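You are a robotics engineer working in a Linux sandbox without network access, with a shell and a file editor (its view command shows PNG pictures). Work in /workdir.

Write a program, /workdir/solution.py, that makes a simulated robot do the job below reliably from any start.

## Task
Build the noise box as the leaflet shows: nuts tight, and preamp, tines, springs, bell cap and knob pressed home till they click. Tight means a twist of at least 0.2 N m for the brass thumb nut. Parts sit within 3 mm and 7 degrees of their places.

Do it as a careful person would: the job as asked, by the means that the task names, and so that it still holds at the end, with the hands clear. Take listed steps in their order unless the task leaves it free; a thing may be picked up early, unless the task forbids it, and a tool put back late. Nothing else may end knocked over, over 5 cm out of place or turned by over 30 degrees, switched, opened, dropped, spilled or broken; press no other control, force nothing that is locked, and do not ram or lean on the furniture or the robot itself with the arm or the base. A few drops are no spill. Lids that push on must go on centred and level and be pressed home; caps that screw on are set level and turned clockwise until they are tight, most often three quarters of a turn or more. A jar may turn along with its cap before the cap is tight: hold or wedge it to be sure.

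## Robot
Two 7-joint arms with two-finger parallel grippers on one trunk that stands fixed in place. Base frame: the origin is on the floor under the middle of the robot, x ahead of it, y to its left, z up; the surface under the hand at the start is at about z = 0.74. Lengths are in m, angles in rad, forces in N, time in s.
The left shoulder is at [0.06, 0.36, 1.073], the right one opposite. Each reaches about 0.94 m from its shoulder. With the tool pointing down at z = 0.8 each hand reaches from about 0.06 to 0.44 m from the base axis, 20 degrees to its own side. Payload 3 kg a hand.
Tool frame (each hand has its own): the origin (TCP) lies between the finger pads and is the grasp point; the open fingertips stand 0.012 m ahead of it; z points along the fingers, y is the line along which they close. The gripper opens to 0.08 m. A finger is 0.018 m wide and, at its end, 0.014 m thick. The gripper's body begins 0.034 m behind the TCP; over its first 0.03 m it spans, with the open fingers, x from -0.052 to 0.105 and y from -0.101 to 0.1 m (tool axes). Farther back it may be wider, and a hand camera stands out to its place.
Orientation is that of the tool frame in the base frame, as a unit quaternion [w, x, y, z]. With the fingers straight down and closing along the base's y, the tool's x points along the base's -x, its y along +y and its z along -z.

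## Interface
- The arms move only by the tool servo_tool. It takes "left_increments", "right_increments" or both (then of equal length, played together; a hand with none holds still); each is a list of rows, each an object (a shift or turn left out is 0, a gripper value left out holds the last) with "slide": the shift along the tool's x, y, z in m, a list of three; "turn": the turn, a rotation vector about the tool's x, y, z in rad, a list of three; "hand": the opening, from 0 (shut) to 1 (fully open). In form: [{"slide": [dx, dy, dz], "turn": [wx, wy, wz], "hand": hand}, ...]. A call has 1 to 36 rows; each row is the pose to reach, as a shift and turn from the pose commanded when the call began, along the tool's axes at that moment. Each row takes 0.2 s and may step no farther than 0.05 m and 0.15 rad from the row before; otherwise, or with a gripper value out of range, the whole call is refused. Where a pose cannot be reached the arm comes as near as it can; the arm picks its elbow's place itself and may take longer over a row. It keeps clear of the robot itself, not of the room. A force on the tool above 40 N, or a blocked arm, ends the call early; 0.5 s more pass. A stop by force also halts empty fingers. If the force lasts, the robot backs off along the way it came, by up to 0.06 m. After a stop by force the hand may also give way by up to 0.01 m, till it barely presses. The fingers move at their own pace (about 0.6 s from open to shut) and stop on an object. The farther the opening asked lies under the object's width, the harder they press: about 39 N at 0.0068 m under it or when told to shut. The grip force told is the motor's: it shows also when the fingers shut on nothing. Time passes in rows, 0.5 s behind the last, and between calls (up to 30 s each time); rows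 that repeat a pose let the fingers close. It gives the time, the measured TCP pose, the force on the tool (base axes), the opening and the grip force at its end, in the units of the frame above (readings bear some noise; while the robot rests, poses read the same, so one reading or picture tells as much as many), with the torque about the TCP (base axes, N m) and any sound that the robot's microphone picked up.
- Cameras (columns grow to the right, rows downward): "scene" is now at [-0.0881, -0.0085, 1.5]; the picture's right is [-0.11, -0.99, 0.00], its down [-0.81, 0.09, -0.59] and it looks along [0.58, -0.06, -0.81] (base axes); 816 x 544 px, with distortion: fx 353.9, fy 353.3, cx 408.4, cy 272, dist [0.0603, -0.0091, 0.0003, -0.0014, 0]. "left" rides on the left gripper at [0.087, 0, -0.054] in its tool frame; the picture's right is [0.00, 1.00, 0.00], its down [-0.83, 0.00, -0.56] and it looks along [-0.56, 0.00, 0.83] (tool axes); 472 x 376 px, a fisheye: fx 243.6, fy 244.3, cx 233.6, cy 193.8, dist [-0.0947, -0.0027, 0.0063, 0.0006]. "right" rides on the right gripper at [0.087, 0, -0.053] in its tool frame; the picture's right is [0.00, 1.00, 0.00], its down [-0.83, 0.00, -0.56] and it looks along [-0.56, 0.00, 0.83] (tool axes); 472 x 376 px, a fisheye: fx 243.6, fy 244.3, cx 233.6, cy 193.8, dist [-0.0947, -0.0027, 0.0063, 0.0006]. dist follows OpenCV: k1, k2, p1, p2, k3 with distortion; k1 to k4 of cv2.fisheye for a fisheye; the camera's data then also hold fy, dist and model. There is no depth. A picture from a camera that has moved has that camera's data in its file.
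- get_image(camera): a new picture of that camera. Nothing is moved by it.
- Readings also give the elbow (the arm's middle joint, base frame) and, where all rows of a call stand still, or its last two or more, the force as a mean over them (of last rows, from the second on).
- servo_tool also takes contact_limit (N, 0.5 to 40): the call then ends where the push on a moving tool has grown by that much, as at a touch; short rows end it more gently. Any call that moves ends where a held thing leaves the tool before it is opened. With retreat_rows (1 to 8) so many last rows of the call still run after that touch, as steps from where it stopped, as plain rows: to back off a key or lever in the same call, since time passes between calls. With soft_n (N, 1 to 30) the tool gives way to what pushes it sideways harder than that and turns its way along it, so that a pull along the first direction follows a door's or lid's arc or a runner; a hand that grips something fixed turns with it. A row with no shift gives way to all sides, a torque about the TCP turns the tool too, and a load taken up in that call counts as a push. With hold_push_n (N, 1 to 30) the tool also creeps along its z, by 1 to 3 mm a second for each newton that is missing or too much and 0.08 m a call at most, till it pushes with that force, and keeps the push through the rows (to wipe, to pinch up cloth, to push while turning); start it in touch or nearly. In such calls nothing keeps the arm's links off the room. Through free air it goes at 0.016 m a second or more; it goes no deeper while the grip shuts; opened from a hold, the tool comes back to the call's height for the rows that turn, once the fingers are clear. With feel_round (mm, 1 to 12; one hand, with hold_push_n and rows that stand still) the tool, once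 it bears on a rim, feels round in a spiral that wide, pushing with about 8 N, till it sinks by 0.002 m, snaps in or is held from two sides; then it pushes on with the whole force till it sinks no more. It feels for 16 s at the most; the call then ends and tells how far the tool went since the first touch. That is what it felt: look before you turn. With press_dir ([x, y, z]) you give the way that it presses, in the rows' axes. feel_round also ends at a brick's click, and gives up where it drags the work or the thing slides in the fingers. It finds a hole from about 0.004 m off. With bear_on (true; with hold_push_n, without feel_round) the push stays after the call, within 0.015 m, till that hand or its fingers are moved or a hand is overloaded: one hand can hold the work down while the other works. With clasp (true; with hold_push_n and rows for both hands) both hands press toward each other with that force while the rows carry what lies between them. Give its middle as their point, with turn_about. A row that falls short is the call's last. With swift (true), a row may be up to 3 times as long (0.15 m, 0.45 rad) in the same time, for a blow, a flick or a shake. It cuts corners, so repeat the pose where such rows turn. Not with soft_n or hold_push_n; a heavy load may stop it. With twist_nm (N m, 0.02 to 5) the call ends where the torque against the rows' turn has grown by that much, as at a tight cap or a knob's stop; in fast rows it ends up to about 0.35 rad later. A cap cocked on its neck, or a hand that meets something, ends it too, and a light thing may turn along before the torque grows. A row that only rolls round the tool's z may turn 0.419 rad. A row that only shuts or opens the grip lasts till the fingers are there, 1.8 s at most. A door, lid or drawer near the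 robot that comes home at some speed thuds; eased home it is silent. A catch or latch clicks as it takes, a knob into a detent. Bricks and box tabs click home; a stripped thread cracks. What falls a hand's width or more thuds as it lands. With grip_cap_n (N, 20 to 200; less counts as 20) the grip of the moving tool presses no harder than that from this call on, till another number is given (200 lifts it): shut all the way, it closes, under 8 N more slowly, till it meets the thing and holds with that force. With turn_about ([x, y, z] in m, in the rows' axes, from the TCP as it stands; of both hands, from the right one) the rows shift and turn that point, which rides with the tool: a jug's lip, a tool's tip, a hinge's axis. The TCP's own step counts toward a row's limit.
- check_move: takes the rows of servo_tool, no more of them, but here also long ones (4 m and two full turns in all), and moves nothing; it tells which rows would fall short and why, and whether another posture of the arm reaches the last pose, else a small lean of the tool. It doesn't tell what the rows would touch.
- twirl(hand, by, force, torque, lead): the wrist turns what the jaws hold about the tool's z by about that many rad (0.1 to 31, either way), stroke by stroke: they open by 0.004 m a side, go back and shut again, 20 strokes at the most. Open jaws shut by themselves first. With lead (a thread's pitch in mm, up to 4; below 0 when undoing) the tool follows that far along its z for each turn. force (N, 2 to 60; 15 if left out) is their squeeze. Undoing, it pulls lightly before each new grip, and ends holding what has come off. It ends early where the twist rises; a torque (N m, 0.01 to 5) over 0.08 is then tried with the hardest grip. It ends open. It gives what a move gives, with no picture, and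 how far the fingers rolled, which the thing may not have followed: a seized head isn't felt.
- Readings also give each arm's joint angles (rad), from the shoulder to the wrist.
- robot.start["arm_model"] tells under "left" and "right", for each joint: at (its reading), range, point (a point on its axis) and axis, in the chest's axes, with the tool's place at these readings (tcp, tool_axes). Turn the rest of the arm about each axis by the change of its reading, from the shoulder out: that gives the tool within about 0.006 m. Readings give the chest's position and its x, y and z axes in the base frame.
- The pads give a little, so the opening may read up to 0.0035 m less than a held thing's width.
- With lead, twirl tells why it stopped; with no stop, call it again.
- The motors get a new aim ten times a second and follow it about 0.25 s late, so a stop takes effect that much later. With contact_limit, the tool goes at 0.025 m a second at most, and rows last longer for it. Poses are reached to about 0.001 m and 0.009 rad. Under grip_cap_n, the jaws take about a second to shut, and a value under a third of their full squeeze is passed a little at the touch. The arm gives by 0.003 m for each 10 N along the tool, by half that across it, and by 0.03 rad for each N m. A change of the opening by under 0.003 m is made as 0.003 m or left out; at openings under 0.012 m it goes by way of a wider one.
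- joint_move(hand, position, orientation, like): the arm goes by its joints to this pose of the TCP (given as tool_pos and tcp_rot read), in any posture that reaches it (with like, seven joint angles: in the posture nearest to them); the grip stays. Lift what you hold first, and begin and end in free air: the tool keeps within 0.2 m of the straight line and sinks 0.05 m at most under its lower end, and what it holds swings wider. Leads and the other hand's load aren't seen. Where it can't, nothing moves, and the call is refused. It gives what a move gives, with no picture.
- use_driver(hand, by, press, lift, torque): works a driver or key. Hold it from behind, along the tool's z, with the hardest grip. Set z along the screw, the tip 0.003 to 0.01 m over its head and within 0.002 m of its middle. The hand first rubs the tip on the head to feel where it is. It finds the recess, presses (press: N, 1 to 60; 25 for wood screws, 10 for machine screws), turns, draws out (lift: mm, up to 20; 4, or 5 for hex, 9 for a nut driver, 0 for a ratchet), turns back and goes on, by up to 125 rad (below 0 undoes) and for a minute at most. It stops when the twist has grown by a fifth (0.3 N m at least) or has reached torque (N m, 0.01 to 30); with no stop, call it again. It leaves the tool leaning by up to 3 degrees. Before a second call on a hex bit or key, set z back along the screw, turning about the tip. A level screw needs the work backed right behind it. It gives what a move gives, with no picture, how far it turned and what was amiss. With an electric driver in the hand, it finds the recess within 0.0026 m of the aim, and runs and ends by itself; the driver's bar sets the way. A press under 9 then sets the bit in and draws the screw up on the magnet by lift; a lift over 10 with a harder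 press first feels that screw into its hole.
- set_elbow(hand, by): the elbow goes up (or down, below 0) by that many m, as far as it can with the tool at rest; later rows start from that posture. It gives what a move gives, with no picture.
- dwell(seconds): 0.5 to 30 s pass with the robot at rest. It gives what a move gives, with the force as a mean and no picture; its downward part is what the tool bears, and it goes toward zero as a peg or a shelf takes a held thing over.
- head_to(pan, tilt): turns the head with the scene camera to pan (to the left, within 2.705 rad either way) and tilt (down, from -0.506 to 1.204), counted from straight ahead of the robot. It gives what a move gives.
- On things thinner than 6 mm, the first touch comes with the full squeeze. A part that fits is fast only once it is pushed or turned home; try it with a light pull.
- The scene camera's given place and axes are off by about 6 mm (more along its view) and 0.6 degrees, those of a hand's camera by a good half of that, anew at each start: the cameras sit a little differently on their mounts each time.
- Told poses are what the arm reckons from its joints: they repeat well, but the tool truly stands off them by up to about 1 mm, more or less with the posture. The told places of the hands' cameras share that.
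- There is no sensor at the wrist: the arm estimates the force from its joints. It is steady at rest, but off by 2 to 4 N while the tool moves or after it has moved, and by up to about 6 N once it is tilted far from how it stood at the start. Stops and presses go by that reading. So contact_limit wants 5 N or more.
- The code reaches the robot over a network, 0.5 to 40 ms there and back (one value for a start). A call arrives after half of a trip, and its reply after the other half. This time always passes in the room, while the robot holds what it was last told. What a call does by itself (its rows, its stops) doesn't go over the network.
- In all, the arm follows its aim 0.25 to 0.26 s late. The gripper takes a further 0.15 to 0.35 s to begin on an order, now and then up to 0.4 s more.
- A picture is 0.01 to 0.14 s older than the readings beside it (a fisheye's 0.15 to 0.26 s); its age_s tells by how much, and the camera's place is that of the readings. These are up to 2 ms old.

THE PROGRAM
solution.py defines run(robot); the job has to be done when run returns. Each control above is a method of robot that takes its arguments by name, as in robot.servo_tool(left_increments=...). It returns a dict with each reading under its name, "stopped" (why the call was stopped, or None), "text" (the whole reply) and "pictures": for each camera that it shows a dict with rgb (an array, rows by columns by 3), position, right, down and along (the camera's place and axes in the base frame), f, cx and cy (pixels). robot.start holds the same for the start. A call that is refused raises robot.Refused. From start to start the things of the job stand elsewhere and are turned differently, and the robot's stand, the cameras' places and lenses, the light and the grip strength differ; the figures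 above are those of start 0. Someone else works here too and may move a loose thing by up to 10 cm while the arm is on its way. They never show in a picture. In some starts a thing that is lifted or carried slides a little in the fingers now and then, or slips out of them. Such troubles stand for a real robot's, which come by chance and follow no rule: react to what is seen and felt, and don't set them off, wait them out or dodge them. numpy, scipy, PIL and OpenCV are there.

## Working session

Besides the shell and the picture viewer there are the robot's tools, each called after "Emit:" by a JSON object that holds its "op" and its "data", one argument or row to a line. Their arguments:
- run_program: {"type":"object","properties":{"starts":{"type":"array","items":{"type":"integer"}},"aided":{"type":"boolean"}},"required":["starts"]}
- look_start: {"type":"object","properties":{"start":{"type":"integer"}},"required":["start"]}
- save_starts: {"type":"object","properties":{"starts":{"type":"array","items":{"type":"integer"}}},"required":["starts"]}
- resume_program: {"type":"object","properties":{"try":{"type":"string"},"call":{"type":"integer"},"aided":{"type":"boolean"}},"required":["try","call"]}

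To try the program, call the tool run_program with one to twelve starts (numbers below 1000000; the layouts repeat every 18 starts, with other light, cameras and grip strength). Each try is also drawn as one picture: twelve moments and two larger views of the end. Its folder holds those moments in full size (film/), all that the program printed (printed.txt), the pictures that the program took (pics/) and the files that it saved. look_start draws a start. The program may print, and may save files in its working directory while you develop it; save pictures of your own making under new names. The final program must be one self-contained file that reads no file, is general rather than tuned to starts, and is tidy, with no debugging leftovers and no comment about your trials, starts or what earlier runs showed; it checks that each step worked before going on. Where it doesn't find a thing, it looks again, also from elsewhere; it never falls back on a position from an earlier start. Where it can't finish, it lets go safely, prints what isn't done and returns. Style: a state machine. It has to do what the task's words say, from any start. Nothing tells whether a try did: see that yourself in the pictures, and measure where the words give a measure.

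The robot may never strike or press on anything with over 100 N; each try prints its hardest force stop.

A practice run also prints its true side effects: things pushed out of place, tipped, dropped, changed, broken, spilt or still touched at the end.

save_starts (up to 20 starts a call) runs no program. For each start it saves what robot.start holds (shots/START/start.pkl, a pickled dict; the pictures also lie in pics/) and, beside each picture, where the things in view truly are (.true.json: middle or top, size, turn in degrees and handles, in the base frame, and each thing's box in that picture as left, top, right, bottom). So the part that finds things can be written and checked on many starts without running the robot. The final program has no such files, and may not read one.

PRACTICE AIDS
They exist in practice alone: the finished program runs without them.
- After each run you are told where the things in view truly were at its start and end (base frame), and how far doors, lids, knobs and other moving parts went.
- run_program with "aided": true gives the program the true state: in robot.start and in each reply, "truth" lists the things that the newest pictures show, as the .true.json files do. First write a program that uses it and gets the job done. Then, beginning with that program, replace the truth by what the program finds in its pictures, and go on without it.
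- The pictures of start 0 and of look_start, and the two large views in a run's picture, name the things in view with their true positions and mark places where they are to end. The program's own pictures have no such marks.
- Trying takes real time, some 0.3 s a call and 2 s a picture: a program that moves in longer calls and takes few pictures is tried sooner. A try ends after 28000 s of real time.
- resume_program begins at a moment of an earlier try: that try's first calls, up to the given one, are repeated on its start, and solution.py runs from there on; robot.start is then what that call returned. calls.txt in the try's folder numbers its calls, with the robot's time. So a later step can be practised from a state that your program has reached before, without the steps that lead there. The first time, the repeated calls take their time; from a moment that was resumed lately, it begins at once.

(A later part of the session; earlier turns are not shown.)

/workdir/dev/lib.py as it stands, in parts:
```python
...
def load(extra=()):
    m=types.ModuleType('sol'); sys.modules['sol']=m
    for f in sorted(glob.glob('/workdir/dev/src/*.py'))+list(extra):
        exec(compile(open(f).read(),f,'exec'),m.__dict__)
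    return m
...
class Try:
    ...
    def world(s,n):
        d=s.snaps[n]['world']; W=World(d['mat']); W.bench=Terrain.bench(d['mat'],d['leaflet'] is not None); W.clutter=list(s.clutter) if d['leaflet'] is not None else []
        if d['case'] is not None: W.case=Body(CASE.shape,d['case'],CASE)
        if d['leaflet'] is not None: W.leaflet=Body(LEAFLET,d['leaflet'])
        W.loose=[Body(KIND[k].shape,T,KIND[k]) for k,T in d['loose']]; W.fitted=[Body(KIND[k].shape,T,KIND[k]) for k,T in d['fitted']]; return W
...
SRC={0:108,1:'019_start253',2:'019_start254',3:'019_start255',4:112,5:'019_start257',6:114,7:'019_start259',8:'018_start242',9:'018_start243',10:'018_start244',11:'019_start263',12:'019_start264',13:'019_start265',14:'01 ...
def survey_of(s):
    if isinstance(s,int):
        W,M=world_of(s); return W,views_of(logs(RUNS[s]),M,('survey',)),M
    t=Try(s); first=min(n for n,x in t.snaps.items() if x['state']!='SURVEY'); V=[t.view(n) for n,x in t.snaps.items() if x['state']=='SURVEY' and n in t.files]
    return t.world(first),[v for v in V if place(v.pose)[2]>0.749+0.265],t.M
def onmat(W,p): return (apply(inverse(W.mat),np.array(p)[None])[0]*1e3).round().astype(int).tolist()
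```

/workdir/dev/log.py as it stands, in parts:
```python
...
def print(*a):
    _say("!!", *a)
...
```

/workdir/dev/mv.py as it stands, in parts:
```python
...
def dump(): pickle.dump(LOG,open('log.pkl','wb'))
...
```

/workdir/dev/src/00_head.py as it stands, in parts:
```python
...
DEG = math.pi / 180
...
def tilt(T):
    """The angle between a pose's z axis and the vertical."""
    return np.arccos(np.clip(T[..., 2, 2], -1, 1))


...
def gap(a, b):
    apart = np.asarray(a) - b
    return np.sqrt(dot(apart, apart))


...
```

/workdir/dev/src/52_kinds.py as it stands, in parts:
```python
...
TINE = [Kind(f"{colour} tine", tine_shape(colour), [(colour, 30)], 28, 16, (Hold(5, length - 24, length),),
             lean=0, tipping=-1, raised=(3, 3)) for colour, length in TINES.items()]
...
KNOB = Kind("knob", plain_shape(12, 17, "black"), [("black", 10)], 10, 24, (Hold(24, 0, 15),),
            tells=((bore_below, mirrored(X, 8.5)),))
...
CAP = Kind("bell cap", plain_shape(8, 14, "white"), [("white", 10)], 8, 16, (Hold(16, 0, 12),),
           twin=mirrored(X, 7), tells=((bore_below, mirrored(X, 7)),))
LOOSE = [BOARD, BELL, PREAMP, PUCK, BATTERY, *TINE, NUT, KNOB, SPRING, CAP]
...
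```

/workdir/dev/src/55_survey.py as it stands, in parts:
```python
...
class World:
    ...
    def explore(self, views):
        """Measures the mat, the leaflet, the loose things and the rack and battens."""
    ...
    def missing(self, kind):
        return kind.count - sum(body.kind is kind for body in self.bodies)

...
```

```bash
cd /workdir; export OMP_NUM_THREADS=1 OPENBLAS_NUM_THREADS=1; cat > dev/t_surv4.py <<'EOF'
# survey of every layout from stored pictures -> tmp/world(900+layout).pkl, compared with the truth of shots/
from lib import *
import time
for k in map(int,sys.argv[1:]):
    W,V,M=survey_of(SRC[k]); W.loose=[]; W.clutter=[]; t0=time.time(); W.explore(V); bad=[]
    truth=[q for f in glob.glob(f'/workdir/shots/{k}/pics/*.true.json') for q in (lambda d:d if isinstance(d,list) else d.get('things',[]))(json.load(open(f)))]
    for b in W.loose:
        key=b.kind.name if b.kind in TINE else b.kind.name.split()[-1]; T=[q for q in truth if key in q['name'] and b.kind is not CAP]
        if T:
            q=min(T,key=lambda q:gap(q['centre'],b.centre))
            if gap(q['centre'],b.centre)>.004 or abs(q['tilt']-tilt(b.pose)/DEG)>12: bad.append('%s %.0fmm t%.0f/%d'%(key,gap(q['centre'],b.centre)*1e3,tilt(b.pose)/DEG,q['tilt']))
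    pickle.dump(dict(mat=W.mat,case=W.case.pose,leaflet=W.leaflet.pose,clutter=W.clutter[:1],loose=[(b.kind.name,b.pose) for b in W.loose],mounts={s:M[s].offset for s in M}),open('/workdir/tmp/world%d.pkl'%(900+k),'wb'))
    print(k,'%.0fs'%(time.time()-t0),len(truth),'missing',[k.name for k in LOOSE if W.missing(k)],bad,[(b.kind.name[-4:],onmat(W,b.centre),round(tilt(b.pose)/DEG)) for b in W.loose if b.kind in(KNOB,CAP)],flush=True)
EOF
cd dev; (python t_surv4.py 0 1 2 3 4 5 6 7 8; python t_plan.py 900 901 902 903 904 905 906 907 908) > ../tmp/o1.txt 2>&1 & (python t_surv4.py 9 10 11 12 13 14 15 16 17; python t_plan.py 909 910 911 912 913 914 915 916 917) > ../tmp/o2.txt 2>&1; wait; cat ../tmp/o1.txt ../tmp/o2.txt
```

```text
0 36s 48 missing [] [] [('knob', [369, 46, 8], 0), (' cap', [-388, 7, 7], 0)]
1 10s 48 missing [] [] [('knob', [425, -105, 1], 89), (' cap', [370, -141, 7], 0)]
2 46s 48 missing [] [] [('knob', [349, -143, 8], 0), (' cap', [225, 186, -1], 180)]
3 27s 48 missing [] [] [('knob', [329, -44, 9], 0), (' cap', [269, 144, 7], 0)]
4 42s 48 missing [] [] [('knob', [327, -33, 8], 0), (' cap', [397, -22, 11], 17)]
5 36s 48 missing [] ['nut 3mm t0/18'] [('knob', [224, 187, -1], 0), (' cap', [17, -124, 7], 0)]
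6 43s 48 missing [] [] [('knob', [98, -137, 9], 0), (' cap', [373, 202, -2], 0)]
7 34s 48 missing [] [] [('knob', [265, -147, 9], 0), (' cap', [361, 157, 9], 25)]
8 57s 48 missing [] [] [('knob', [344, 62, 8], 0), (' cap', [477, 45, -2], 0)]
900 26s bat r1.0|pre l0.8|puc r0.4|sou r0.5|nut l0.9sr4.9|nut l0.8sl1.7|nut r0.7sr4.9|nut l1.3(t0 l10/10)sr4.9|spr r0.1|spr r0.2|spr NONE t90 [ 0.63 -0.25  0.75]|tin r0.1|tin r0.1|tin r0.1|tin r0.1|tin r0.3|tin r0.2|bel r2.1(t0 l20/20)|kno r1.5(t0 l10/10)|cap NONE t0 [0.44 0.25 0.76]
901 15s bat r1.6(t0 l0/0)|pre r0.7|puc r0.3|sou r0.4|nut r0.9sr4.9|nut r0.6sr1.1|nut r1.6(t20 l0/20)sr4.9|nut r1.6(t54 l24/30)sr4.9|spr r0.1|spr r0.2|spr r6.4(t91 l51/40)relay0.4|tin r0.1|tin r0.1|tin r0.1|tin r0.2|tin r0.3|tin r0.2|bel r1.6(t0 l10/10)|kno r3.7(t89 l9/80)relay0.7|cap r2.1(t0 l20/20)
902 15s bat l1.1|pre r0.8|puc r0.3|sou l0.8|nut r0.3sl4.9|nut r0.5sr0.9|nut r1.5(t0 l10/10)sr4.9|nut l3.8(t89 l19/70)relay0.6sl4.9|spr r0.1|spr r0.1|spr r9.3(t91 l15/90)relay0.8|tin r0.1|tin r0.1|tin r0.2|tin r0.2|tin r0.3|tin r0.2|bel r1.8(t0 l20/20)|kno r1.8(t0 l20/20)|cap r10.5(t180 l20/160)relay1.5
903 14s bat l1.2(t0 l0/0)|pre r0.8|puc l0.4|sou l0.4|nut r0.3sr4.9|nut r1.6(t17 l14/30)sr1.0|nut l1.4(t22 l2/20)sr4.9|nut l1.5(t44 l24/20)sr4.9|spr r0.1|spr r0.1|spr r5.0(t91 l41/50)relay0.9|tin r0.1|tin r0.1|tin r0.1|tin r0.1|tin r0.3|tin r0.2|bel r8.0(t0 l10/10)relay0.3|kno r1.4(t0 l20/20)|cap r2.3(t0 l20/20)
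904 11s bat r1.3(t0 l0/0)|pre r1.0|puc r0.6|sou r0.4|nut r0.3sr4.9|nut r1.6(t0 l10/10)sr1.1|nut r0.3sr4.9|nut r1.9(t0 l10/10)sr4.9|spr r0.1|spr r0.2|spr r8.5(t92 l2/90)relay0.7|tin r0.1|tin r0.1|tin r0.1|tin r0.2|tin r0.3|tin r0.2|bel r1.6(t0 l20/20)|kno r1.2(t0 l20/20)|cap r1.6(t17 l6/20)
905 15s bat r1.3(t0 l0/0)|pre l1.0|puc r0.5|sou l0.5|nut l1.1sl4.9|nut r1.2(t0 l0/0)sl1.7|nut l1.0sr4.9|nut l0.7sl4.9|spr r0.1|spr r0.2|spr r6.3(t92 l42/50)|tin r0.1|tin r0.1|tin r0.2|tin r0.1|tin r0.2|tin r0.3|bel l3.5(t0 l30/30)|kno r1.8(t0 l10/10)|cap l2.2(t0 l20/20)
906 16s bat r1.8(t42 l32/10)|pre r0.9|puc r0.3|sou l0.4|nut l0.6sl4.9|nut r0.5sl1.7|nut l0.8sr4.9|nut r1.2(t0 l0/0)sl4.9|spr r0.1|spr r0.2|spr l9.0(t102 l2/100)relay0.7|tin r0.1|tin r0.1|tin r0.2|tin r0.1|tin r0.3|tin r0.2|bel r2.1(t0 l20/20)|kno l1.6(t0 l20/20)|cap r2.3(t0 l20/20)
907 15s bat r1.1|pre l0.9|puc r0.7|sou l0.4|nut l0.3sl4.9|nut r0.6sr0.9|nut r0.3sr4.9|nut r0.8sl4.9|spr r0.1|spr r0.1|spr r9.2(t92 l15/90)relay0.8|tin r0.1|tin r0.1|tin r0.2|tin r0.1|tin r0.3|tin r0.2|bel r1.3(t11 l9/20)|kno r1.7(t0 l20/20)|cap r2.2(t25 l6/20)
908 10s bat r1.5(t0 l0/0)|pre r0.8|puc l0.7|sou l0.3|nut l0.3sl4.9|nut r0.5sr0.9|nut r0.3sr4.9|nut r1.2sl4.9|spr r0.1|spr r0.1|spr NONE t93 [ 0.76 -0.15  0.75]|tin r0.1|tin r0.1|tin r0.2|tin r0.1|tin r0.3|tin r0.3|bel r1.6(t0 l20/20)|kno r1.3(t0 l20/20)|cap r2.2(t0 l20/20)
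9 25s 48 missing [] ['nut 5mm t88/90'] [('knob', [233, -181, -1], 0), (' cap', [205, 10, 7], 0)]
10 16s 48 missing [] [] [('knob', [368, -148, 8], 0), (' cap', [468, -9, -2], 0)]
11 13s 48 missing [] [] [('knob', [218, -9, 9], 0), (' cap', [326, -171, -1], 12)]
12 46s 48 missing [] [] [('knob', [360, -4, 9], 0), (' cap', [422, -39, -2], 0)]
13 34s 48 missing [] [] [('knob', [212, 205, -1], 0), (' cap', [300, 197, -2], 180)]
14 25s 48 missing [] [] [('knob', [428, -150, -1], 0), (' cap', [365, -30, 7], 0)]
15 20s 48 missing [] [] [('knob', [127, 173, 0], 0), (' cap', [170, 182, -2], 0)]
16 19s 48 missing [] ['battery 5mm t24/27'] [('knob', [355, 224, 0], 0), (' cap', [389, -60, 7], 0)]
17 24s 48 missing [] [] [('knob', [241, -50, 8], 0), (' cap', [197, -119, 7], 0)]
909 29s bat l2.0(t0 l10/10)|pre r1.2[5s]|puc l0.4|sou l0.6|nut l0.6sl4.9|nut r0.9sr0.9|nut r0.3sr4.9|nut r3.9(t88 l38/50)relay1.2sl4.9|spr r0.2|spr r0.1|spr r9.0(t92 l2/90)relay0.8|tin r0.1|tin r0.1|tin r0.2|tin r0.2|tin r0.3|tin r0.2|bel l1.2|kno r1.6(t0 l20/20)|cap r2.2(t0 l20/20)
910 15s bat r1.6(t17 l17/0)|pre r0.9|puc r0.3|sou l0.5|nut r0.3sr4.9|nut r0.6sr1.0|nut r0.3sr4.9|nut r1.0sr4.9|spr r0.1|spr r0.1|spr NONE t91 [ 0.79 -0.07  0.75]|tin r0.1|tin r0.1|tin r0.1|tin r0.1|tin r0.3|tin r0.2|bel r1.8(t18 l10/20)|kno r1.5(t0 l20/20)|cap r2.1(t0 l20/20)
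911 12s bat r1.5(t0 l0/0)|pre l0.8|puc r0.6|sou l0.8|nut r0.8sl4.9|nut r0.5sr0.9|nut r0.4sr4.9|nut l1.7(t50 l30/20)sl4.9|spr r0.2|spr r0.1|spr r6.3(t93 l44/50)relay0.7|tin r0.1|tin r0.1|tin r0.2|tin r0.1|tin r0.3|tin r0.2|bel r1.5(t16 l6/20)|kno r1.3(t0 l20/20)|cap r2.7(t12 l8/20)
912 22s bat r1.1|pre r0.9|puc r0.3|sou l0.3|nut r0.3sr4.9|nut l1.3(t0 l10/10)sr1.0|nut r0.5sr4.9|nut r4.2(t43 l27/70)relay0.8sr4.9|spr r0.2|spr r0.1|spr r9.0(t91 l19/110)relay0.8|tin r0.1|tin r0.1|tin r0.2|tin r0.1|tin r0.3|tin r0.3|bel l1.6(t0 l20/20)|kno r1.5(t0 l10/10)|cap r2.5(t0 l20/20)
913 12s bat r1.6(t0 l0/0)|pre r0.9|puc r0.3|sou l0.4|nut r0.3sr4.9|nut r0.6sr1.0|nut r0.3sr4.9|nut r0.3sr4.9|spr r0.1|spr r0.1|spr r8.5(t94 l4/90)relay0.5|tin r0.1|tin r0.1|tin r0.1|tin r0.2|tin r0.3|tin r0.2|bel r1.6(t11 l9/20)|kno r1.4(t0 l20/20)|cap r10.2(t180 l20/160)relay1.1
914 13s bat l1.0|pre r1.1|puc r0.7|sou l0.8|nut r0.9sl4.9|nut r0.5sl1.6|nut r0.3sr4.9|nut r0.5sl4.9|spr r0.2|spr r0.1|spr r8.8(t91 l1/90)relay1.0|tin r0.1|tin r0.1|tin r0.2|tin r0.1|tin r0.3|tin r0.2|bel l1.9(t0 l20/20)|kno r2.8(t0 l30/30)|cap r2.6(t0 l20/20)
915 13s bat r1.1|pre l0.9|puc l0.7|sou l0.6|nut r1.2(t0 l10/10)sr4.9|nut r0.5sl1.7|nut l1.0sr4.9|nut l1.0sr4.9|spr r0.1|spr r0.1|spr r9.7(t94 l30/90)relay0.9|tin r0.1|tin r0.1|tin r0.1|tin r0.1|tin r0.2|tin r0.2|bel r1.9(t0 l20/20)|kno r2.8(t0 l20/20)|cap r2.3(t0 l20/20)
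916 12s bat r2.3(t24 l14/10)|pre r0.8|puc r0.3|sou l0.6|nut r0.3sl4.9|nut r1.2(t0 l20/20)sl1.6|nut r0.9sr4.9|nut l1.1sl4.9|spr r0.1|spr r0.2|spr l9.3(t90 l15/90)relay0.8|tin r0.1|tin r0.1|tin r0.2|tin r0.1|tin r0.2|tin r0.2|bel l1.1|kno r1.6(t0 l20/20)|cap r2.5(t0 l20/20)
917 16s bat l1.4(t0 l0/0)|pre l0.8|puc l0.4|sou l0.4|nut r0.3sl4.9|nut r0.7sr0.9|nut r0.8sr4.9|nut l1.3(t50 l30/20)sl4.9|spr r0.1|spr r0.1|spr r7.1(t92 l33/60)|tin r0.1|tin r0.1|tin r0.2|tin r0.1|tin r0.3|tin r0.2|bel r1.6(t0 l20/20)|kno r1.4(t0 l20/20)|cap r2.3(t0 l20/20)
```

```bash
cd /workdir; ls; ls dev dev/src; wc -l dev/src/*; cat dev/build.sh; cat dev/skip.py dev/short.py dev/log.py
```

```text
dev
pics
runs
shots
solution.py
start0
tmp
dev:
base.py
build.sh
d1.py
ed.py
fake.py
kin.py
lib.py
log.py
meas.py
mkworld.py
mv.py
short.py
show.py
skip.py
src
start0.py
t_cal.py
t_cal2.py
t_chart.py
t_col.py
t_dbg.py
t_face.py
t_hand.py
t_hand2.py
t_jm.py
t_jm2.py
t_jm3.py
t_leaf.py
t_look.py
t_map.py
t_mos.py
t_p2.py
t_p3.py
t_p4.py
t_plan.py
t_res.py
t_route.py
t_show.py
t_surv.py
t_surv2.py
t_surv3.py
t_surv4.py
t_text.py
t_wb.py
t_zoom.py
tools.py
x1.py
x10.py
x11.py
x12.py
x2.py
x3.py
x4.py
x5.py
x6.py
x7.py
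x8.py
x9.py

dev/src:
00_head.py
10_kin.py
20_shapes.py
30_view.py
40_fit.py
42_search.py
50_terrain.py
52_kinds.py
55_survey.py
60_arm.py
70_plan.py
80_build.py
  114 dev/src/00_head.py
   96 dev/src/10_kin.py
  256 dev/src/20_shapes.py
  132 dev/src/30_view.py
   88 dev/src/40_fit.py
   68 dev/src/42_search.py
   91 dev/src/50_terrain.py
   77 dev/src/52_kinds.py
  318 dev/src/55_survey.py
  174 dev/src/60_arm.py
  197 dev/src/70_plan.py
  448 dev/src/80_build.py
 2059 total
#!/bin/bash
# usage: dev/build.sh [extra files]  -> solution.py
cd /workdir; cat dev/src/*.py "$@" > solution.py
DEV_SKIP = 4
Builder.TIME_LIMIT = 1900
DEV_SKIP = 2
DEV_JOBS = [3, 4, 5, *range(11, 20)]
Builder.TIME_LIMIT = 1250


# ---- development logging
import pickle as _pk, time as _tm, traceback as _tb, resource as _rs
_LOG = open("log.txt", "w", buffering=1); _SNAP = []; _S = {"n": 0, "clock": 0.0, "B": None, "state": "", "truth": []}
_print = print
def _say(*a):
    _LOG.write("%4d %6.0f %s\n" % (_S["n"], _S["clock"], " ".join(str(x) for x in a)))
def print(*a):
    _say("!!", *a)
def _f(v, d=1): return "(" + ",".join(("%." + str(d) + "f") % x for x in np.ravel(v)) + ")"
class _Proxy:
    def __init__(s, r): s.r, s.start, s.Refused = r, r.start, r.Refused
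    def __getattr__(s, name):
        def call(**kw):
            _S["n"] += 1
            if _S["clock"] > Builder.TIME_LIMIT + 200 or _S["n"] > 3000: raise RuntimeError("watchdog")
            rep = getattr(s.r, name)(**kw)
            _S["clock"] = rep.get("clock", _S["clock"])
            if rep.get("truth"): _S["truth"] = rep["truth"]
            side = kw.get("hand") or ("left" if "left_increments" in kw else "right" if "right_increments" in kw else None)
            opts = {k: v for k, v in kw.items() if k in ("hold_push_n", "feel_round", "contact_limit", "twist_nm", "torque")}
            if side and (rep.get("stopped") or rep.get("heard") or "hold_push_n" in opts or any("out of reach" in k for k in rep)):
                _say("     .", name, side, opts, "z%.4f" % rep[side + "_tool_pos"][2], "F" + _f(rep[side + "_contact_force"], 0), "o%.1f" % (1e3 * rep[side + "_opening"]),
                     str(rep.get("stopped") or "")[:70], rep.get("heard") or "", [k for k in rep if "out of reach" in k] or "")
            return rep
        return call
def _world():
    W = _S["B"].world
    if W is None: return None
    return dict(mat=W.mat, case=W.case and W.case.pose, leaflet=W.leaflet and W.leaflet.pose, loose=[(b.kind.name, b.pose) for b in W.loose], fitted=[(b.kind.name, b.pose) for b in W.fitted],
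                mounts={a.side: a.mount.offset for a in _S["B"].arms}, gains={a.side: a.mount.gain for a in _S["B"].arms})
def _dump():
    W = _S["B"].world
    _pk.dump(dict(snaps=_SNAP, clutter=W and W.clutter, start={k: v for k, v in _S["B"].robot.start.items() if k != "pictures"}), open("snap.pkl", "wb"))
def _err(body):
    key = body.kind.name.split()[-1] if body.kind not in TINE else body.kind.name
    T = [t for t in _S["truth"] if key in t["name"] and body.kind is not CAP]
    if not T: return ""
    t = min(T, key=lambda t: gap(t["centre"], body.centre))
    return "err" + _f((body.centre - t["centre"]) * 1e3) + " t%.0f/%.0f" % (tilt(body.pose) / DEG, t["tilt"])
def _at(body):
    return body.kind.name + _f(apply(inverse(_S["B"].world.mat), body.centre[None])[0] * 1e3, 0) + "t%.0f" % (tilt(body.pose) / DEG)
def _wrap(owner, name, after):
    old = owner[name] if isinstance(owner, dict) else getattr(owner, name)
    def new(*a, **k):
        r = old(*a, **k); after(r, *a, **k); return r
    owner.__setitem__(name, new) if isinstance(owner, dict) else setattr(owner, name, new)
def _looked(view, arm):
    B = _S["B"]; view.n = _S["n"]
    _SNAP.append(dict(n=_S["n"], side=arm.side, tool=arm.tool, q=arm.q, opening=arm.opening, state=_S["state"], job=JOBS.index(B.job), world=_world(), held=B.held, width=B.width,
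                      part=B.part and B.part.pose, truth=_S["truth"]))
_wrap(Arm, "look", _looked)
def _located(r, finder, seed, hints=()):
    if _S["state"] == "LOCATE": _say("    locate", _at(r[0]), "m%.2f" % r[1], _err(r[0]), "v", [v.n for v in finder.views])
_wrap(Finder, "locate", _located)
def _planned(g, part, *a):
    _say("    grasp", None if g is None else "%s c%.1f w%.0f lean %.0f/%.0f at%s %s" % (g.arm.side, g.cost, g.width * 1e3, 180 - tilt(g.tool) / DEG, 180 - tilt(inverse(part.pose) @ g.tool) / DEG,
         _f(place(inverse(part.pose) @ g.tool) * 1e3, 0), "RELAY" * g.relay))
_wrap(globals(), "plan_grasp", _planned)
_wrap(globals(), "plan_sweep", lambda r, *a: _say("    sweep", r[0].side, "%.1f" % r[3]))
_wrap(globals(), "calibrate", lambda r, case, views: _say("    calib %.2f" % r, _f(place(case.pose) * 1e3), _f(views[0].mount.offset * ([1e3] * 3 + [1 / DEG] * 3)), len(views)))
def _delta(name, owner, get, label):
    old = owner[name] if isinstance(owner, dict) else getattr(owner, name)
    def new(*a, **k):
        body = get(*a); before = body.pose.copy(); c = body.centre; r = old(*a, **k)
        if label != "refine" or _S["state"] in ("PICK", "VERIFY", "TIGHTEN") and body.shape not in (CASE.shape, BOARD.shape) or body.shape is BOARD.shape and _S["B"].job.kind is BOARD and _S["state"] in ("PICK", "VERIFY"):
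            _say("    " + label, _f(r, 2), "d" + _f((body.centre - c) * 1e3), "r" + _f(rotation_vector(body.pose[:3, :3] @ before[:3, :3].T) / DEG), _err(body) if body.kind and label != "track" else "")
        return r
    owner.__setitem__(name, new) if isinstance(owner, dict) else setattr(owner, name, new)
_delta("track", World, lambda W, *a: W.case, "track")
_delta("fit_in_hand", globals(), lambda part, *a: part, "in hand")
_delta("refine", globals(), lambda body, *a: body, "refine")
def _depth(label):
    def after(r, arm, *a, **k):
        B = _S["B"]
        if B.held is not None and _S["state"] == "INSERT":
            _say("    " + label, "%.3g" % a[0], k or "", "left %.1f" % (B.height_left * 1e3), "off" + _f((place(arm.tool @ B.held) - place(B.seat))[:2] * 1e3), "CLICK" * arm.clicked)
    return after
_wrap(Arm, "lower", _depth("lower")); _wrap(Arm, "press", _depth("press"))
def _state(name):
    old = getattr(Builder, name.lower())
    def new(B):
        _S["state"] = name; cpu = _tm.process_time()
        if name in ("CHOOSE",) and B.jobs: _say("== %d %s" % (JOBS.index(B.job), B.job.kind.name)); _dump()
        elif name != "CHOOSE": _say("  " + name)
        try:
            r = old(B)
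        except (Trouble, B.robot.Refused) as e:
            _S.setdefault("troubles", []).append("%d%s" % (JOBS.index(B.job), name[:3].lower()))
            if globals().get("DEV_SKIP") and B.setbacks >= DEV_SKIP and B.held is None and B.surveyed and len(B.jobs) > 1 and B.job.kind is not BOARD:
                print("SKIP", B.job.kind.name, e); _S.setdefault("skipped", []).append(B.job.kind.name); B.next_job(); B.setbacks = -1
            raise
        if name == "TIGHTEN": _say("    nuts", [(t["centre"][2], t["yaw"]) for t in _S["truth"] if "nut" in t["name"] and t["centre"][2] > 0.79])
        if name == "VERIFY" and r is State.TIGHTEN: _say("    nuts", [(t["centre"][2], t["yaw"]) for t in _S["truth"] if "nut" in t["name"] and t["centre"][2] > 0.79])
        if name == "SURVEY":
            for b in B.world.loose: _say("    seen", _at(b))
            _say("    missing", [k.name for k in LOOSE if B.world.missing(k)])
        return r
    setattr(Builder, name.lower(), new)
for _st in State:
    if _st is not State.DONE: _state(_st.name)
def run(robot):
    B = _S["B"] = Builder(_Proxy(robot))
    if "DEV_JOBS" in globals(): B.jobs = [JOBS[k] for k in DEV_JOBS]
    try:
        B.run()
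    except Exception:
        _say(_tb.format_exc()); _print(_tb.format_exc()[-400:])
    _dump()
    _print("left %d skipped %s troubles %s cpu %.0f mem %d" % (len(B.jobs), _S.get("skipped"), " ".join(_S.get("troubles", []))[:200], _tm.process_time(), _rs.getrusage(0).ru_maxrss // 1024))
```

```bash
cd /workdir; cat dev/src/80_build.py
```

```text
# -------------------------------------------------------------------------------- state machine

@dataclass
class Job:
    """One part to fit: where it sits on its host, in millimetres, and how it goes on.

    It first meets the host entry over its seat, and is in its hole once it is lower than inside.
    """

    kind: Kind
    host: Kind
    seat: tuple
    entry: float
    inside: float
    clicks: bool = False


THREAD = 6.0
JOBS = [Job(BATTERY, CASE, (*BATTERY_FRAME, FLOOR), 5, 2.5),
        Job(PREAMP, CASE, (*PREAMP_FRAME, FLOOR), 5, 4, clicks=True),
        Job(PUCK, CASE, (*PUCK_FRAME, FLOOR), 5, 2.5),
        Job(BOARD, CASE, (0, 0, DECK), 22, 19),
        *[Job(NUT, CASE, (*STUDS[k], DECK + THREAD), 11, 7) for k in (0, 3, 2, 1)],
        *[Job(SPRING, BOARD, (*peg, 2), 9.5, 7, clicks=True) for peg in PEGS],
        *[Job(tine, BOARD, (*hole, 3.5), 14.5, 11, clicks=True) for tine, hole in zip(TINE, HOLES)],
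        Job(BELL, BOARD, (*POST, 10), 13, 9),
        Job(KNOB, BOARD, (*SHAFT, 1), 10, 7.5, clicks=True),
        Job(CAP, BOARD, (*POST, 28), 9, 6.5, clicks=True)]


class State(Enum):
    SURVEY = auto()
    FIND_BOX = auto()
    CHOOSE = auto()
    SEARCH = auto()
    LOCATE = auto()
    PICK = auto()
    CARRY = auto()
    SET_DOWN = auto()
    ALIGN = auto()
    INSERT = auto()
    VERIFY = auto()
    TIGHTEN = auto()
    RECOVER = auto()
    FINISH = auto()
    DONE = auto()


class Builder:
    """The state machine. Each state is the method of its name, which returns the next state."""

    PATIENCE, TIME_LIMIT = 14, 3600
    STATIONS = [(-0.42, -0.11), (-0.42, 0.09), (-0.21, 0.09), (-0.21, -0.11), (0.0, -0.11),
                (0.0, 0.09), (0.21, 0.09), (0.42, 0.09), (0.42, -0.11), (0.21, -0.11)]

    def __init__(self, robot):
        self.robot = robot
        self.arms = left, right = Arm(robot, "left"), Arm(robot, "right")
        left.other, right.other = right, left
        self.arm, self.world, self.jobs = left, None, list(JOBS)
        self.part = self.origin = self.held = self.width = None
        self.surveyed, self.box_lost, self.setbacks, self.misses = False, False, 0, 0
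        self.last_seen, self.turned, self.shunned, self.mirages = None, 0.0, [], []

    def run(self):
        state = State.SURVEY
        while state is not State.DONE:
            try:
                state = getattr(self, state.name.lower())()
            except (Trouble, self.robot.Refused) as trouble:
                print(f"{self.job.kind.name}, {state.name.lower()}: {trouble}")
                state, self.setbacks = State.RECOVER, self.setbacks + 1
            late = max(arm.clock for arm in self.arms) > self.TIME_LIMIT
            if (self.setbacks > self.PATIENCE or late) and state is not State.DONE:
                state = State.FINISH

    @property
    def job(self):
        return self.jobs[0]

    @property
    def seat(self):
        host = next(body for body in self.world.assembly if body.kind is self.job.host)
        return host.pose @ shift(MM * np.array(self.job.seat))

    @property
    def height_left(self):
        """How far the held part is over its seat."""
        return (self.arm.tool @ self.held)[2, 3] - self.seat[2, 3]

    def visit(self, tools, costs, arms=None):
        """Takes a picture from the best of some tool poses, or returns None if none is in reach."""
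        terrain = self.world.terrain()
        options = [(*arm.best_posture(tools, costs, terrain), arm) for arm in arms or self.arms]
        cost, _, q, arm = min(options, key=lambda option: option[0])
        if cost == np.inf:
            return None
        self.arm = arm
        arm.travel(q, terrain)
        return arm.look()

    def look_down(self, x, y, arms=None, height=0.28):
        return self.visit(*overhead(place(self.world.mat @ shift([x, y, height])), self.world.terrain()), arms)

    def track(self, view, carried=()):
        self.box_lost = self.world.track([view], carried) < IN_SIGHT
        if self.box_lost:
            raise Trouble("the box is not where it was")

    def look_closely(self, body, earlier=()):
        """Two more pictures of a body, from different sides."""
        views, terrain = list(earlier), self.world.terrain()
        for _ in range(2):
            views.append(self.visit(*viewpoints(body.centre, body.shape.radius, terrain, views)))
            if views[-1] is None:
                raise Trouble("no way to look at it")
        return views[-2:]

    # ---- finding things

    def survey(self):
        self.world, views = World(self.find_mat()), []
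        for arm, stations in zip(self.arms, (self.STATIONS[:5], self.STATIONS[:4:-1])):
            seen = [view for view in (self.look_down(x, y, [arm]) for x, y in stations) if view]
            views += seen + self.calibrate_camera(arm, seen)
        self.world.explore(views)
        self.surveyed, self.setbacks = True, 0
        return State.CHOOSE

    def find_mat(self):
        picture = self.robot.start["pictures"]["scene"]
        for pan, tilt_down in ((0.0, 0.95), (-0.35, 0.95), (0.35, 0.95), (0.0, 0.7), (0.0, 1.15)):
            level = along(Z, TABLE + MAT_THICKNESS)
            mat = Chart([View(picture, Mount())], level, (0.1, 1.0), (-0.9, 0.7)).mat()
            if mat is not None:
                return mat
            self.robot.head_to(pan=pan, tilt=tilt_down)
            picture = self.robot.get_image(camera="scene")["pictures"]["scene"]
        raise Trouble("the mat is not in sight")

    def calibrate_camera(self, arm, seen):
        """Looks at the case with the hand turned various ways, to learn how the camera sits."""
        case = self.world.case
        self.world.find_box(best_views(place(self.world.mat), seen, [], 2))
        views, over = best_views(case.centre, seen, [], 1), shift(place(case.pose) + 0.165 * Z)
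        for yaw, pitch in ((0, 0), (0.7, 0), (1.5, 0), (-0.7, 0), (-1.5, 0), (0, 0.45), (0, -0.25)):
            tools = along(X, 0.12 * pitch) @ over @ tool_down(np.array([yaw]), pitch)
            views.append(self.visit(tools, np.zeros(1), [arm]))
        views = [view for view in views if view]
        for guess in (case.pose, case.pose @ CASE.twin):
            case.pose, arm.mount.offset = guess, np.zeros(6)
            if len(views) > 4 and calibrate(case, views) > 0.55:
                return views[1:2]
        raise Trouble(f"the {arm.side} camera does not agree with itself")

    def find_box(self):
        """Looks for the box from above after it has been lost from sight."""
        arms = self.arms if self.held is None else [self.arm]
        views = [view for view in (self.look_down(x, 0.0, arms, 0.36) for x in (-0.1, 0.1)) if view]
        if views:
            self.world.find_box(views)
            self.box_lost = self.world.track(views) < IN_SIGHT
        if self.box_lost:
            raise Trouble("the box is not in sight")
        return State.RECOVER

    def choose(self):
        """Picks out the part for the next job: one that lies level and has given no trouble."""
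        if not self.jobs:
            return State.FINISH
        parts = [body for body in self.world.loose if body.kind is self.job.kind]
        if not parts:
            return State.SEARCH
        self.part = min(parts, key=lambda body: self.shunned.count(body) + tilt(body.pose) / 2)
        return State.LOCATE

    def search(self):
        """Looks all over the bench for a part, beginning where it was last seen."""
        world, kind, views = self.world, self.job.kind, []
        stations = self.STATIONS + DICE.uniform(-0.04, 0.04, (len(self.STATIONS), 2))
        if self.last_seen is not None:
            last = apply(inverse(world.mat), self.last_seen[None])[0, :2]
            stations = [last + [0.03, 0], last - [0.05, 0.04], *stations[np.argsort(gap(stations, last))]]
        for x, y in stations:
            view = self.look_down(x, y)
            if view is not None:
                views.append(view)
                world.track([view])
            if len(views) > 1:
                world.find([kind], views[-4:], world.ground(), self.mirages + world.lookalikes())
            if any(body.kind is kind for body in world.loose):
                return State.CHOOSE
        self.mirages, self.setbacks = [], self.setbacks + 3
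        raise Trouble("it is nowhere in sight")

    def locate(self):
        """Measures the part from close by, and checks that its neighbours are where they were."""
        world, part, views = self.world, self.part, []
        self.last_seen = part.centre
        for _ in range(2):
            views += self.look_closely(part, views)
            others = [body for body in world.bodies if body is not part]
            finder = Finder(part.kind, world.ground(), views, others)
            found, merit = finder.locate(place(part.pose @ along(Z, part.kind.height * MM)), [part.pose])
            if not 0.9 < merit < 1.4:
                break
        if merit < PLAUSIBLE:
            world.loose.remove(part)
            self.mirages.append(part)
            world.find([part.kind], views, world.ground(), self.mirages + world.lookalikes())
            raise Trouble("it is not where it was")
        part.pose = found.pose
        world.review(part, views)
        return State.PICK

    # ---- handling things

    def pick(self):
        world, part = self.world, self.part
        self.shunned.append(part)
        grasp = plan_grasp(part, self.seat, self.arms, world)
        if grasp is None:
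            raise Trouble("no way to take it")
        arm = self.arm = grasp.arm
        terrain, held = world.terrain(), inverse(grasp.tool) @ part.pose
        if part.kind is BOARD and self.hover_over_seat(held, grasp.width):  # the board will hide the case
            self.track(arm.look())
        self.hover(grasp.tool, grasp.q, terrain, opening=grasp.width + FINGER_GAP)
        level = tilt(part.pose) < DEG
        spread = leeway([1.5, 1.5, 0.15 if level else 0.4], [0.05, 0.05, 0.01 if part.kind.round else 1] if level else 1.5)
        seen = Body(part.shape, part.pose)
        if refine(seen, [arm.look()], spread, shift(part.centre), world.bodies_but(part), (4, 3, 2, 1.5)) < 0.22:
            raise Trouble("it has moved")
        part.pose = seen.pose
        tool = part.pose @ inverse(held)
        arm.go(along(Z, 0.03) @ tool)
        arm.go(tool, step=5 * MM, contact_limit=9)
        arm.grip(0.0, grip_cap_n=200)
        if not -4.5 * MM < arm.opening - grasp.width < 2 * MM or arm.opening < 2 * MM:
            arm.grip(grasp.width + FINGER_GAP)
            raise Trouble("the fingers missed it")
        self.take(held, grasp.width)
        arm.rise(0.03, step=0.01)
        self.check_hold()
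        if part.kind is BOARD:
            world.clutter.append(world.footprint(part))
        self.setbacks += grasp.relay
        return State.SET_DOWN if grasp.relay else State.CARRY

    def hover(self, tool, q, terrain, height=HOVER, opening=None):
        """Brings the tool over a pose that a posture near q reaches."""
        goal = along(Z, height) @ tool
        self.arm.travel(self.arm.kinematics.solve(goal[None], q[None], False, 10)[0][0], terrain)
        if opening is not None:
            self.arm.grip(opening)

    def take(self, held, width):
        self.world.loose.remove(self.part)
        self.origin, self.held, self.width, self.misses = self.part.pose, held, width, 0
        self.arm.load, self.arm.clicked = apply(held, self.part.shape.tips), False

    def let_go(self):
        """Opens the fingers and draws them clear; the part counts as loose where it was left."""
        self.part.pose = self.arm.tool @ self.held
        self.arm.grip(self.width + FINGER_GAP - 2 * MM)
        self.held, self.arm.load = None, self.arm.load[:0]
        self.world.loose.append(self.part)
        self.arm.rise(HOVER, step=0.012)

    def check_hold(self):
        self.last_seen = place(self.arm.tool)
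        if self.arm.opening < max(self.width - 6 * MM, 2 * MM):
            self.held, self.arm.load = None, self.arm.load[:0]
            raise Trouble("it slipped out of the fingers")

    def hover_over_seat(self, held, width):
        """Brings the hand to where a part so held would hang over its seat; tells if it can get there."""
        terrain, tools = self.world.terrain(), spun(self.job.kind, self.seat, 10) @ inverse(held)
        costs = terrain.crowding(tools, width, width + FINGER_GAP - 2 * MM)
        cost, tool, q = self.arm.best_posture(tools, costs, terrain, HOVER)
        if cost < np.inf:
            self.hover(tool, q, terrain, (self.job.entry + 12) * MM)
        return cost < np.inf

    def carry(self):
        self.check_hold()
        return State.ALIGN if self.hover_over_seat(self.held, self.width) else State.SET_DOWN

    def set_down(self):
        """Puts the part on an open patch, or back on its battens or into its rack."""
        self.check_hold()
        kind, terrain = self.job.kind, self.world.terrain()
        if kind.raised[1]:
            tools = self.origin[None] @ inverse(self.held)
            cost, tool, q = self.arm.best_posture(tools, np.zeros(1), terrain, HOVER)
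        else:
            cost, tool, q = plan_set_down(kind, self.held, self.width, self.arm, self.world)
        if cost == np.inf:
            raise Trouble("no place to set it down")
        self.hover(tool, q, terrain, 0.025)
        self.check_hold()
        self.arm.lower(0.027)
        self.let_go()
        return State.LOCATE

    # ---- fitting things

    def sight(self, touching=False):
        """Measures the host, and the part in the fingers, in one picture."""
        arm, view = self.arm, self.arm.look()
        self.check_hold()
        self.part.pose = arm.tool @ self.held
        if self.job.kind is not BOARD:
            self.track(view, [self.part])
        fit_in_hand(self.part, view, touching)
        self.held = inverse(arm.tool) @ self.part.pose

    def tool_over_seat(self, height):
        seat = self.seat
        if self.job.kind.round:
            seat = seat @ turn(Z, heading(inverse(seat) @ self.arm.tool @ self.held))
        return along(Z, height * MM) @ seat @ inverse(self.held)

    def align(self):
        for _ in range(3):
            self.sight()
            off = gap(place(self.arm.tool @ self.held)[:2], place(self.seat)[:2])
            if off < 1.5 * MM and tilt(self.arm.tool @ self.held) < 2 * DEG:
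                break
            self.arm.go(self.tool_over_seat(self.job.entry + 12), step=0.01)
        return State.INSERT

    def insert(self):
        arm, job = self.arm, self.job
        for step in (4 * MM, 2 * MM):
            arm.go(self.tool_over_seat(job.entry + 3), step=step)
        arm.lower(self.height_left + 3 * MM)
        if self.height_left > job.inside * MM and self.misses % 2 and job.kind is not BELL:
            arm.press(10, feel_round=2.5)
        if self.height_left < job.inside * MM:
            for force in (22, 30, 30) if job.clicks else (14,):
                if not arm.clicked and (job.clicks or self.height_left > 1.5 * MM):
                    arm.press(force)
        self.check_hold()
        if arm.clicked if job.clicks else self.height_left < 2.5 * MM:
            self.let_go()
            return State.VERIFY
        self.misses += 1
        touching = self.height_left > job.inside * MM
        if touching:
            self.held = inverse(arm.tool) @ along(Z, job.entry * MM - self.height_left) @ arm.tool @ self.held
            self.sight(touching=True)
        arm.rise((job.entry + 3) * MM - self.height_left, step=3 * MM)
        if self.misses < 4:
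            if not touching:
                self.sight()
            return State.INSERT
        raise Trouble("it does not go in")

    def verify(self):
        """Checks that the part sits in its place now that it is let go."""
        if not self.arm.clicked and not self.sits(0.0):
            raise Trouble("it does not sit in its place")
        self.part.pose = self.seat
        self.world.loose.remove(self.part)
        self.world.fitted.append(self.part)
        return State.TIGHTEN if self.job.kind is NUT else self.next_job()

    def sits(self, depth):
        """Whether pictures show the part on its seat, or by depth under it."""
        views = [self.arm.look()]
        for _ in range(2):
            self.world.track(views)
            seat = self.seat @ along(Z, -depth)
            body = Body(self.part.shape, seat)
            share = refine(body, views, leeway([0.7, 0.7, 3], [2, 2, 1]), others=self.world.bodies_but(self.part))
            off = inverse(seat) @ body.pose
            if share > 0.4 and gap(place(off), 0) < 2.2 * MM and tilt(off) < 5 * DEG:
                return True
            views = self.look_closely(body)
        return False

    def tighten(self):
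        """Turns a nut till the fingers slip on it, feels twice that it resists, and ends on a full twist."""
        arm, tool, q, sweep = plan_sweep(self.part, self.arms, self.world)
        self.arm, thread = arm, THREAD * math.tau + 0.8
        self.hover(tool, q, self.world.terrain(), opening=ROUND_THE_NUT)
        self.track(arm.look())
        arm.go(pose(tool[:3, :3], [*self.seat[:2, 3], tool[2, 3]]), step=5 * MM, contact_limit=9)
        start, resisted, tight = arm.rolled, 0, False
        for _ in range(math.ceil(max(thread - self.turned, 0) / sweep) + 14):
            tight = resisted == 2
            feel = {"step": 0.1, "twist_nm": 0.25} if self.turned > thread and not tight else {}
            arm.roll(min(sweep, max(thread - self.turned, 0.9)), 0.0, grip_cap_n=34, **feel)
            if arm.opening < 0.02:
                raise Trouble("the fingers missed the nut")
            if tight:
                break
            self.turned += arm.rolled - start
            resisted = resisted + 1 if "torque grew" in arm.stopped else 0
            arm.roll(start - arm.rolled, ROUND_THE_NUT)
        arm.grip(ROUND_THE_NUT)
        arm.rise(HOVER, step=0.012)
        if not tight or not self.sits(THREAD * MM):
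            raise Trouble("the nut is not tight")
        self.part.pose = self.seat @ along(Z, -THREAD * MM)
        return self.next_job()

    def next_job(self):
        self.jobs.pop(0)
        self.part = self.last_seen = None
        self.setbacks, self.turned, self.shunned, self.mirages = 0, 0.0, [], []
        return State.CHOOSE

    # ---- getting out of trouble

    def recover(self):
        if self.held is not None:
            self.check_hold()
        elif self.arm.opening < 0.03:
            self.arm.grip(self.arm.opening + FINGER_GAP)
        if self.arm.tool[2, 3] < TABLE + 0.2:
            self.arm.back_out()
        if not self.surveyed:
            return State.SURVEY
        if self.box_lost:
            return State.FIND_BOX
        if self.held is not None:
            return State.SET_DOWN if self.misses >= 4 and self.job.kind.tipping > 0 else State.CARRY
        return State.TIGHTEN if self.part in self.world.fitted else State.CHOOSE

    def finish(self):
        """Puts down what is still held, takes the hands clear and tells what is not done."""
        steps = [self.set_down] * (self.held is not None)
        steps += [lambda arm=arm: arm.park(self.world.terrain()) for arm in self.arms if self.world]
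        for step in steps:
            try:
                step()
            except (Trouble, self.robot.Refused) as trouble:
                print(f"finishing: {trouble}")
        print("Not done: " + ", ".join(job.kind.name for job in self.jobs) if self.jobs else "The noise box is built.")
        return State.DONE


def run(robot):
    Builder(robot).run()
```

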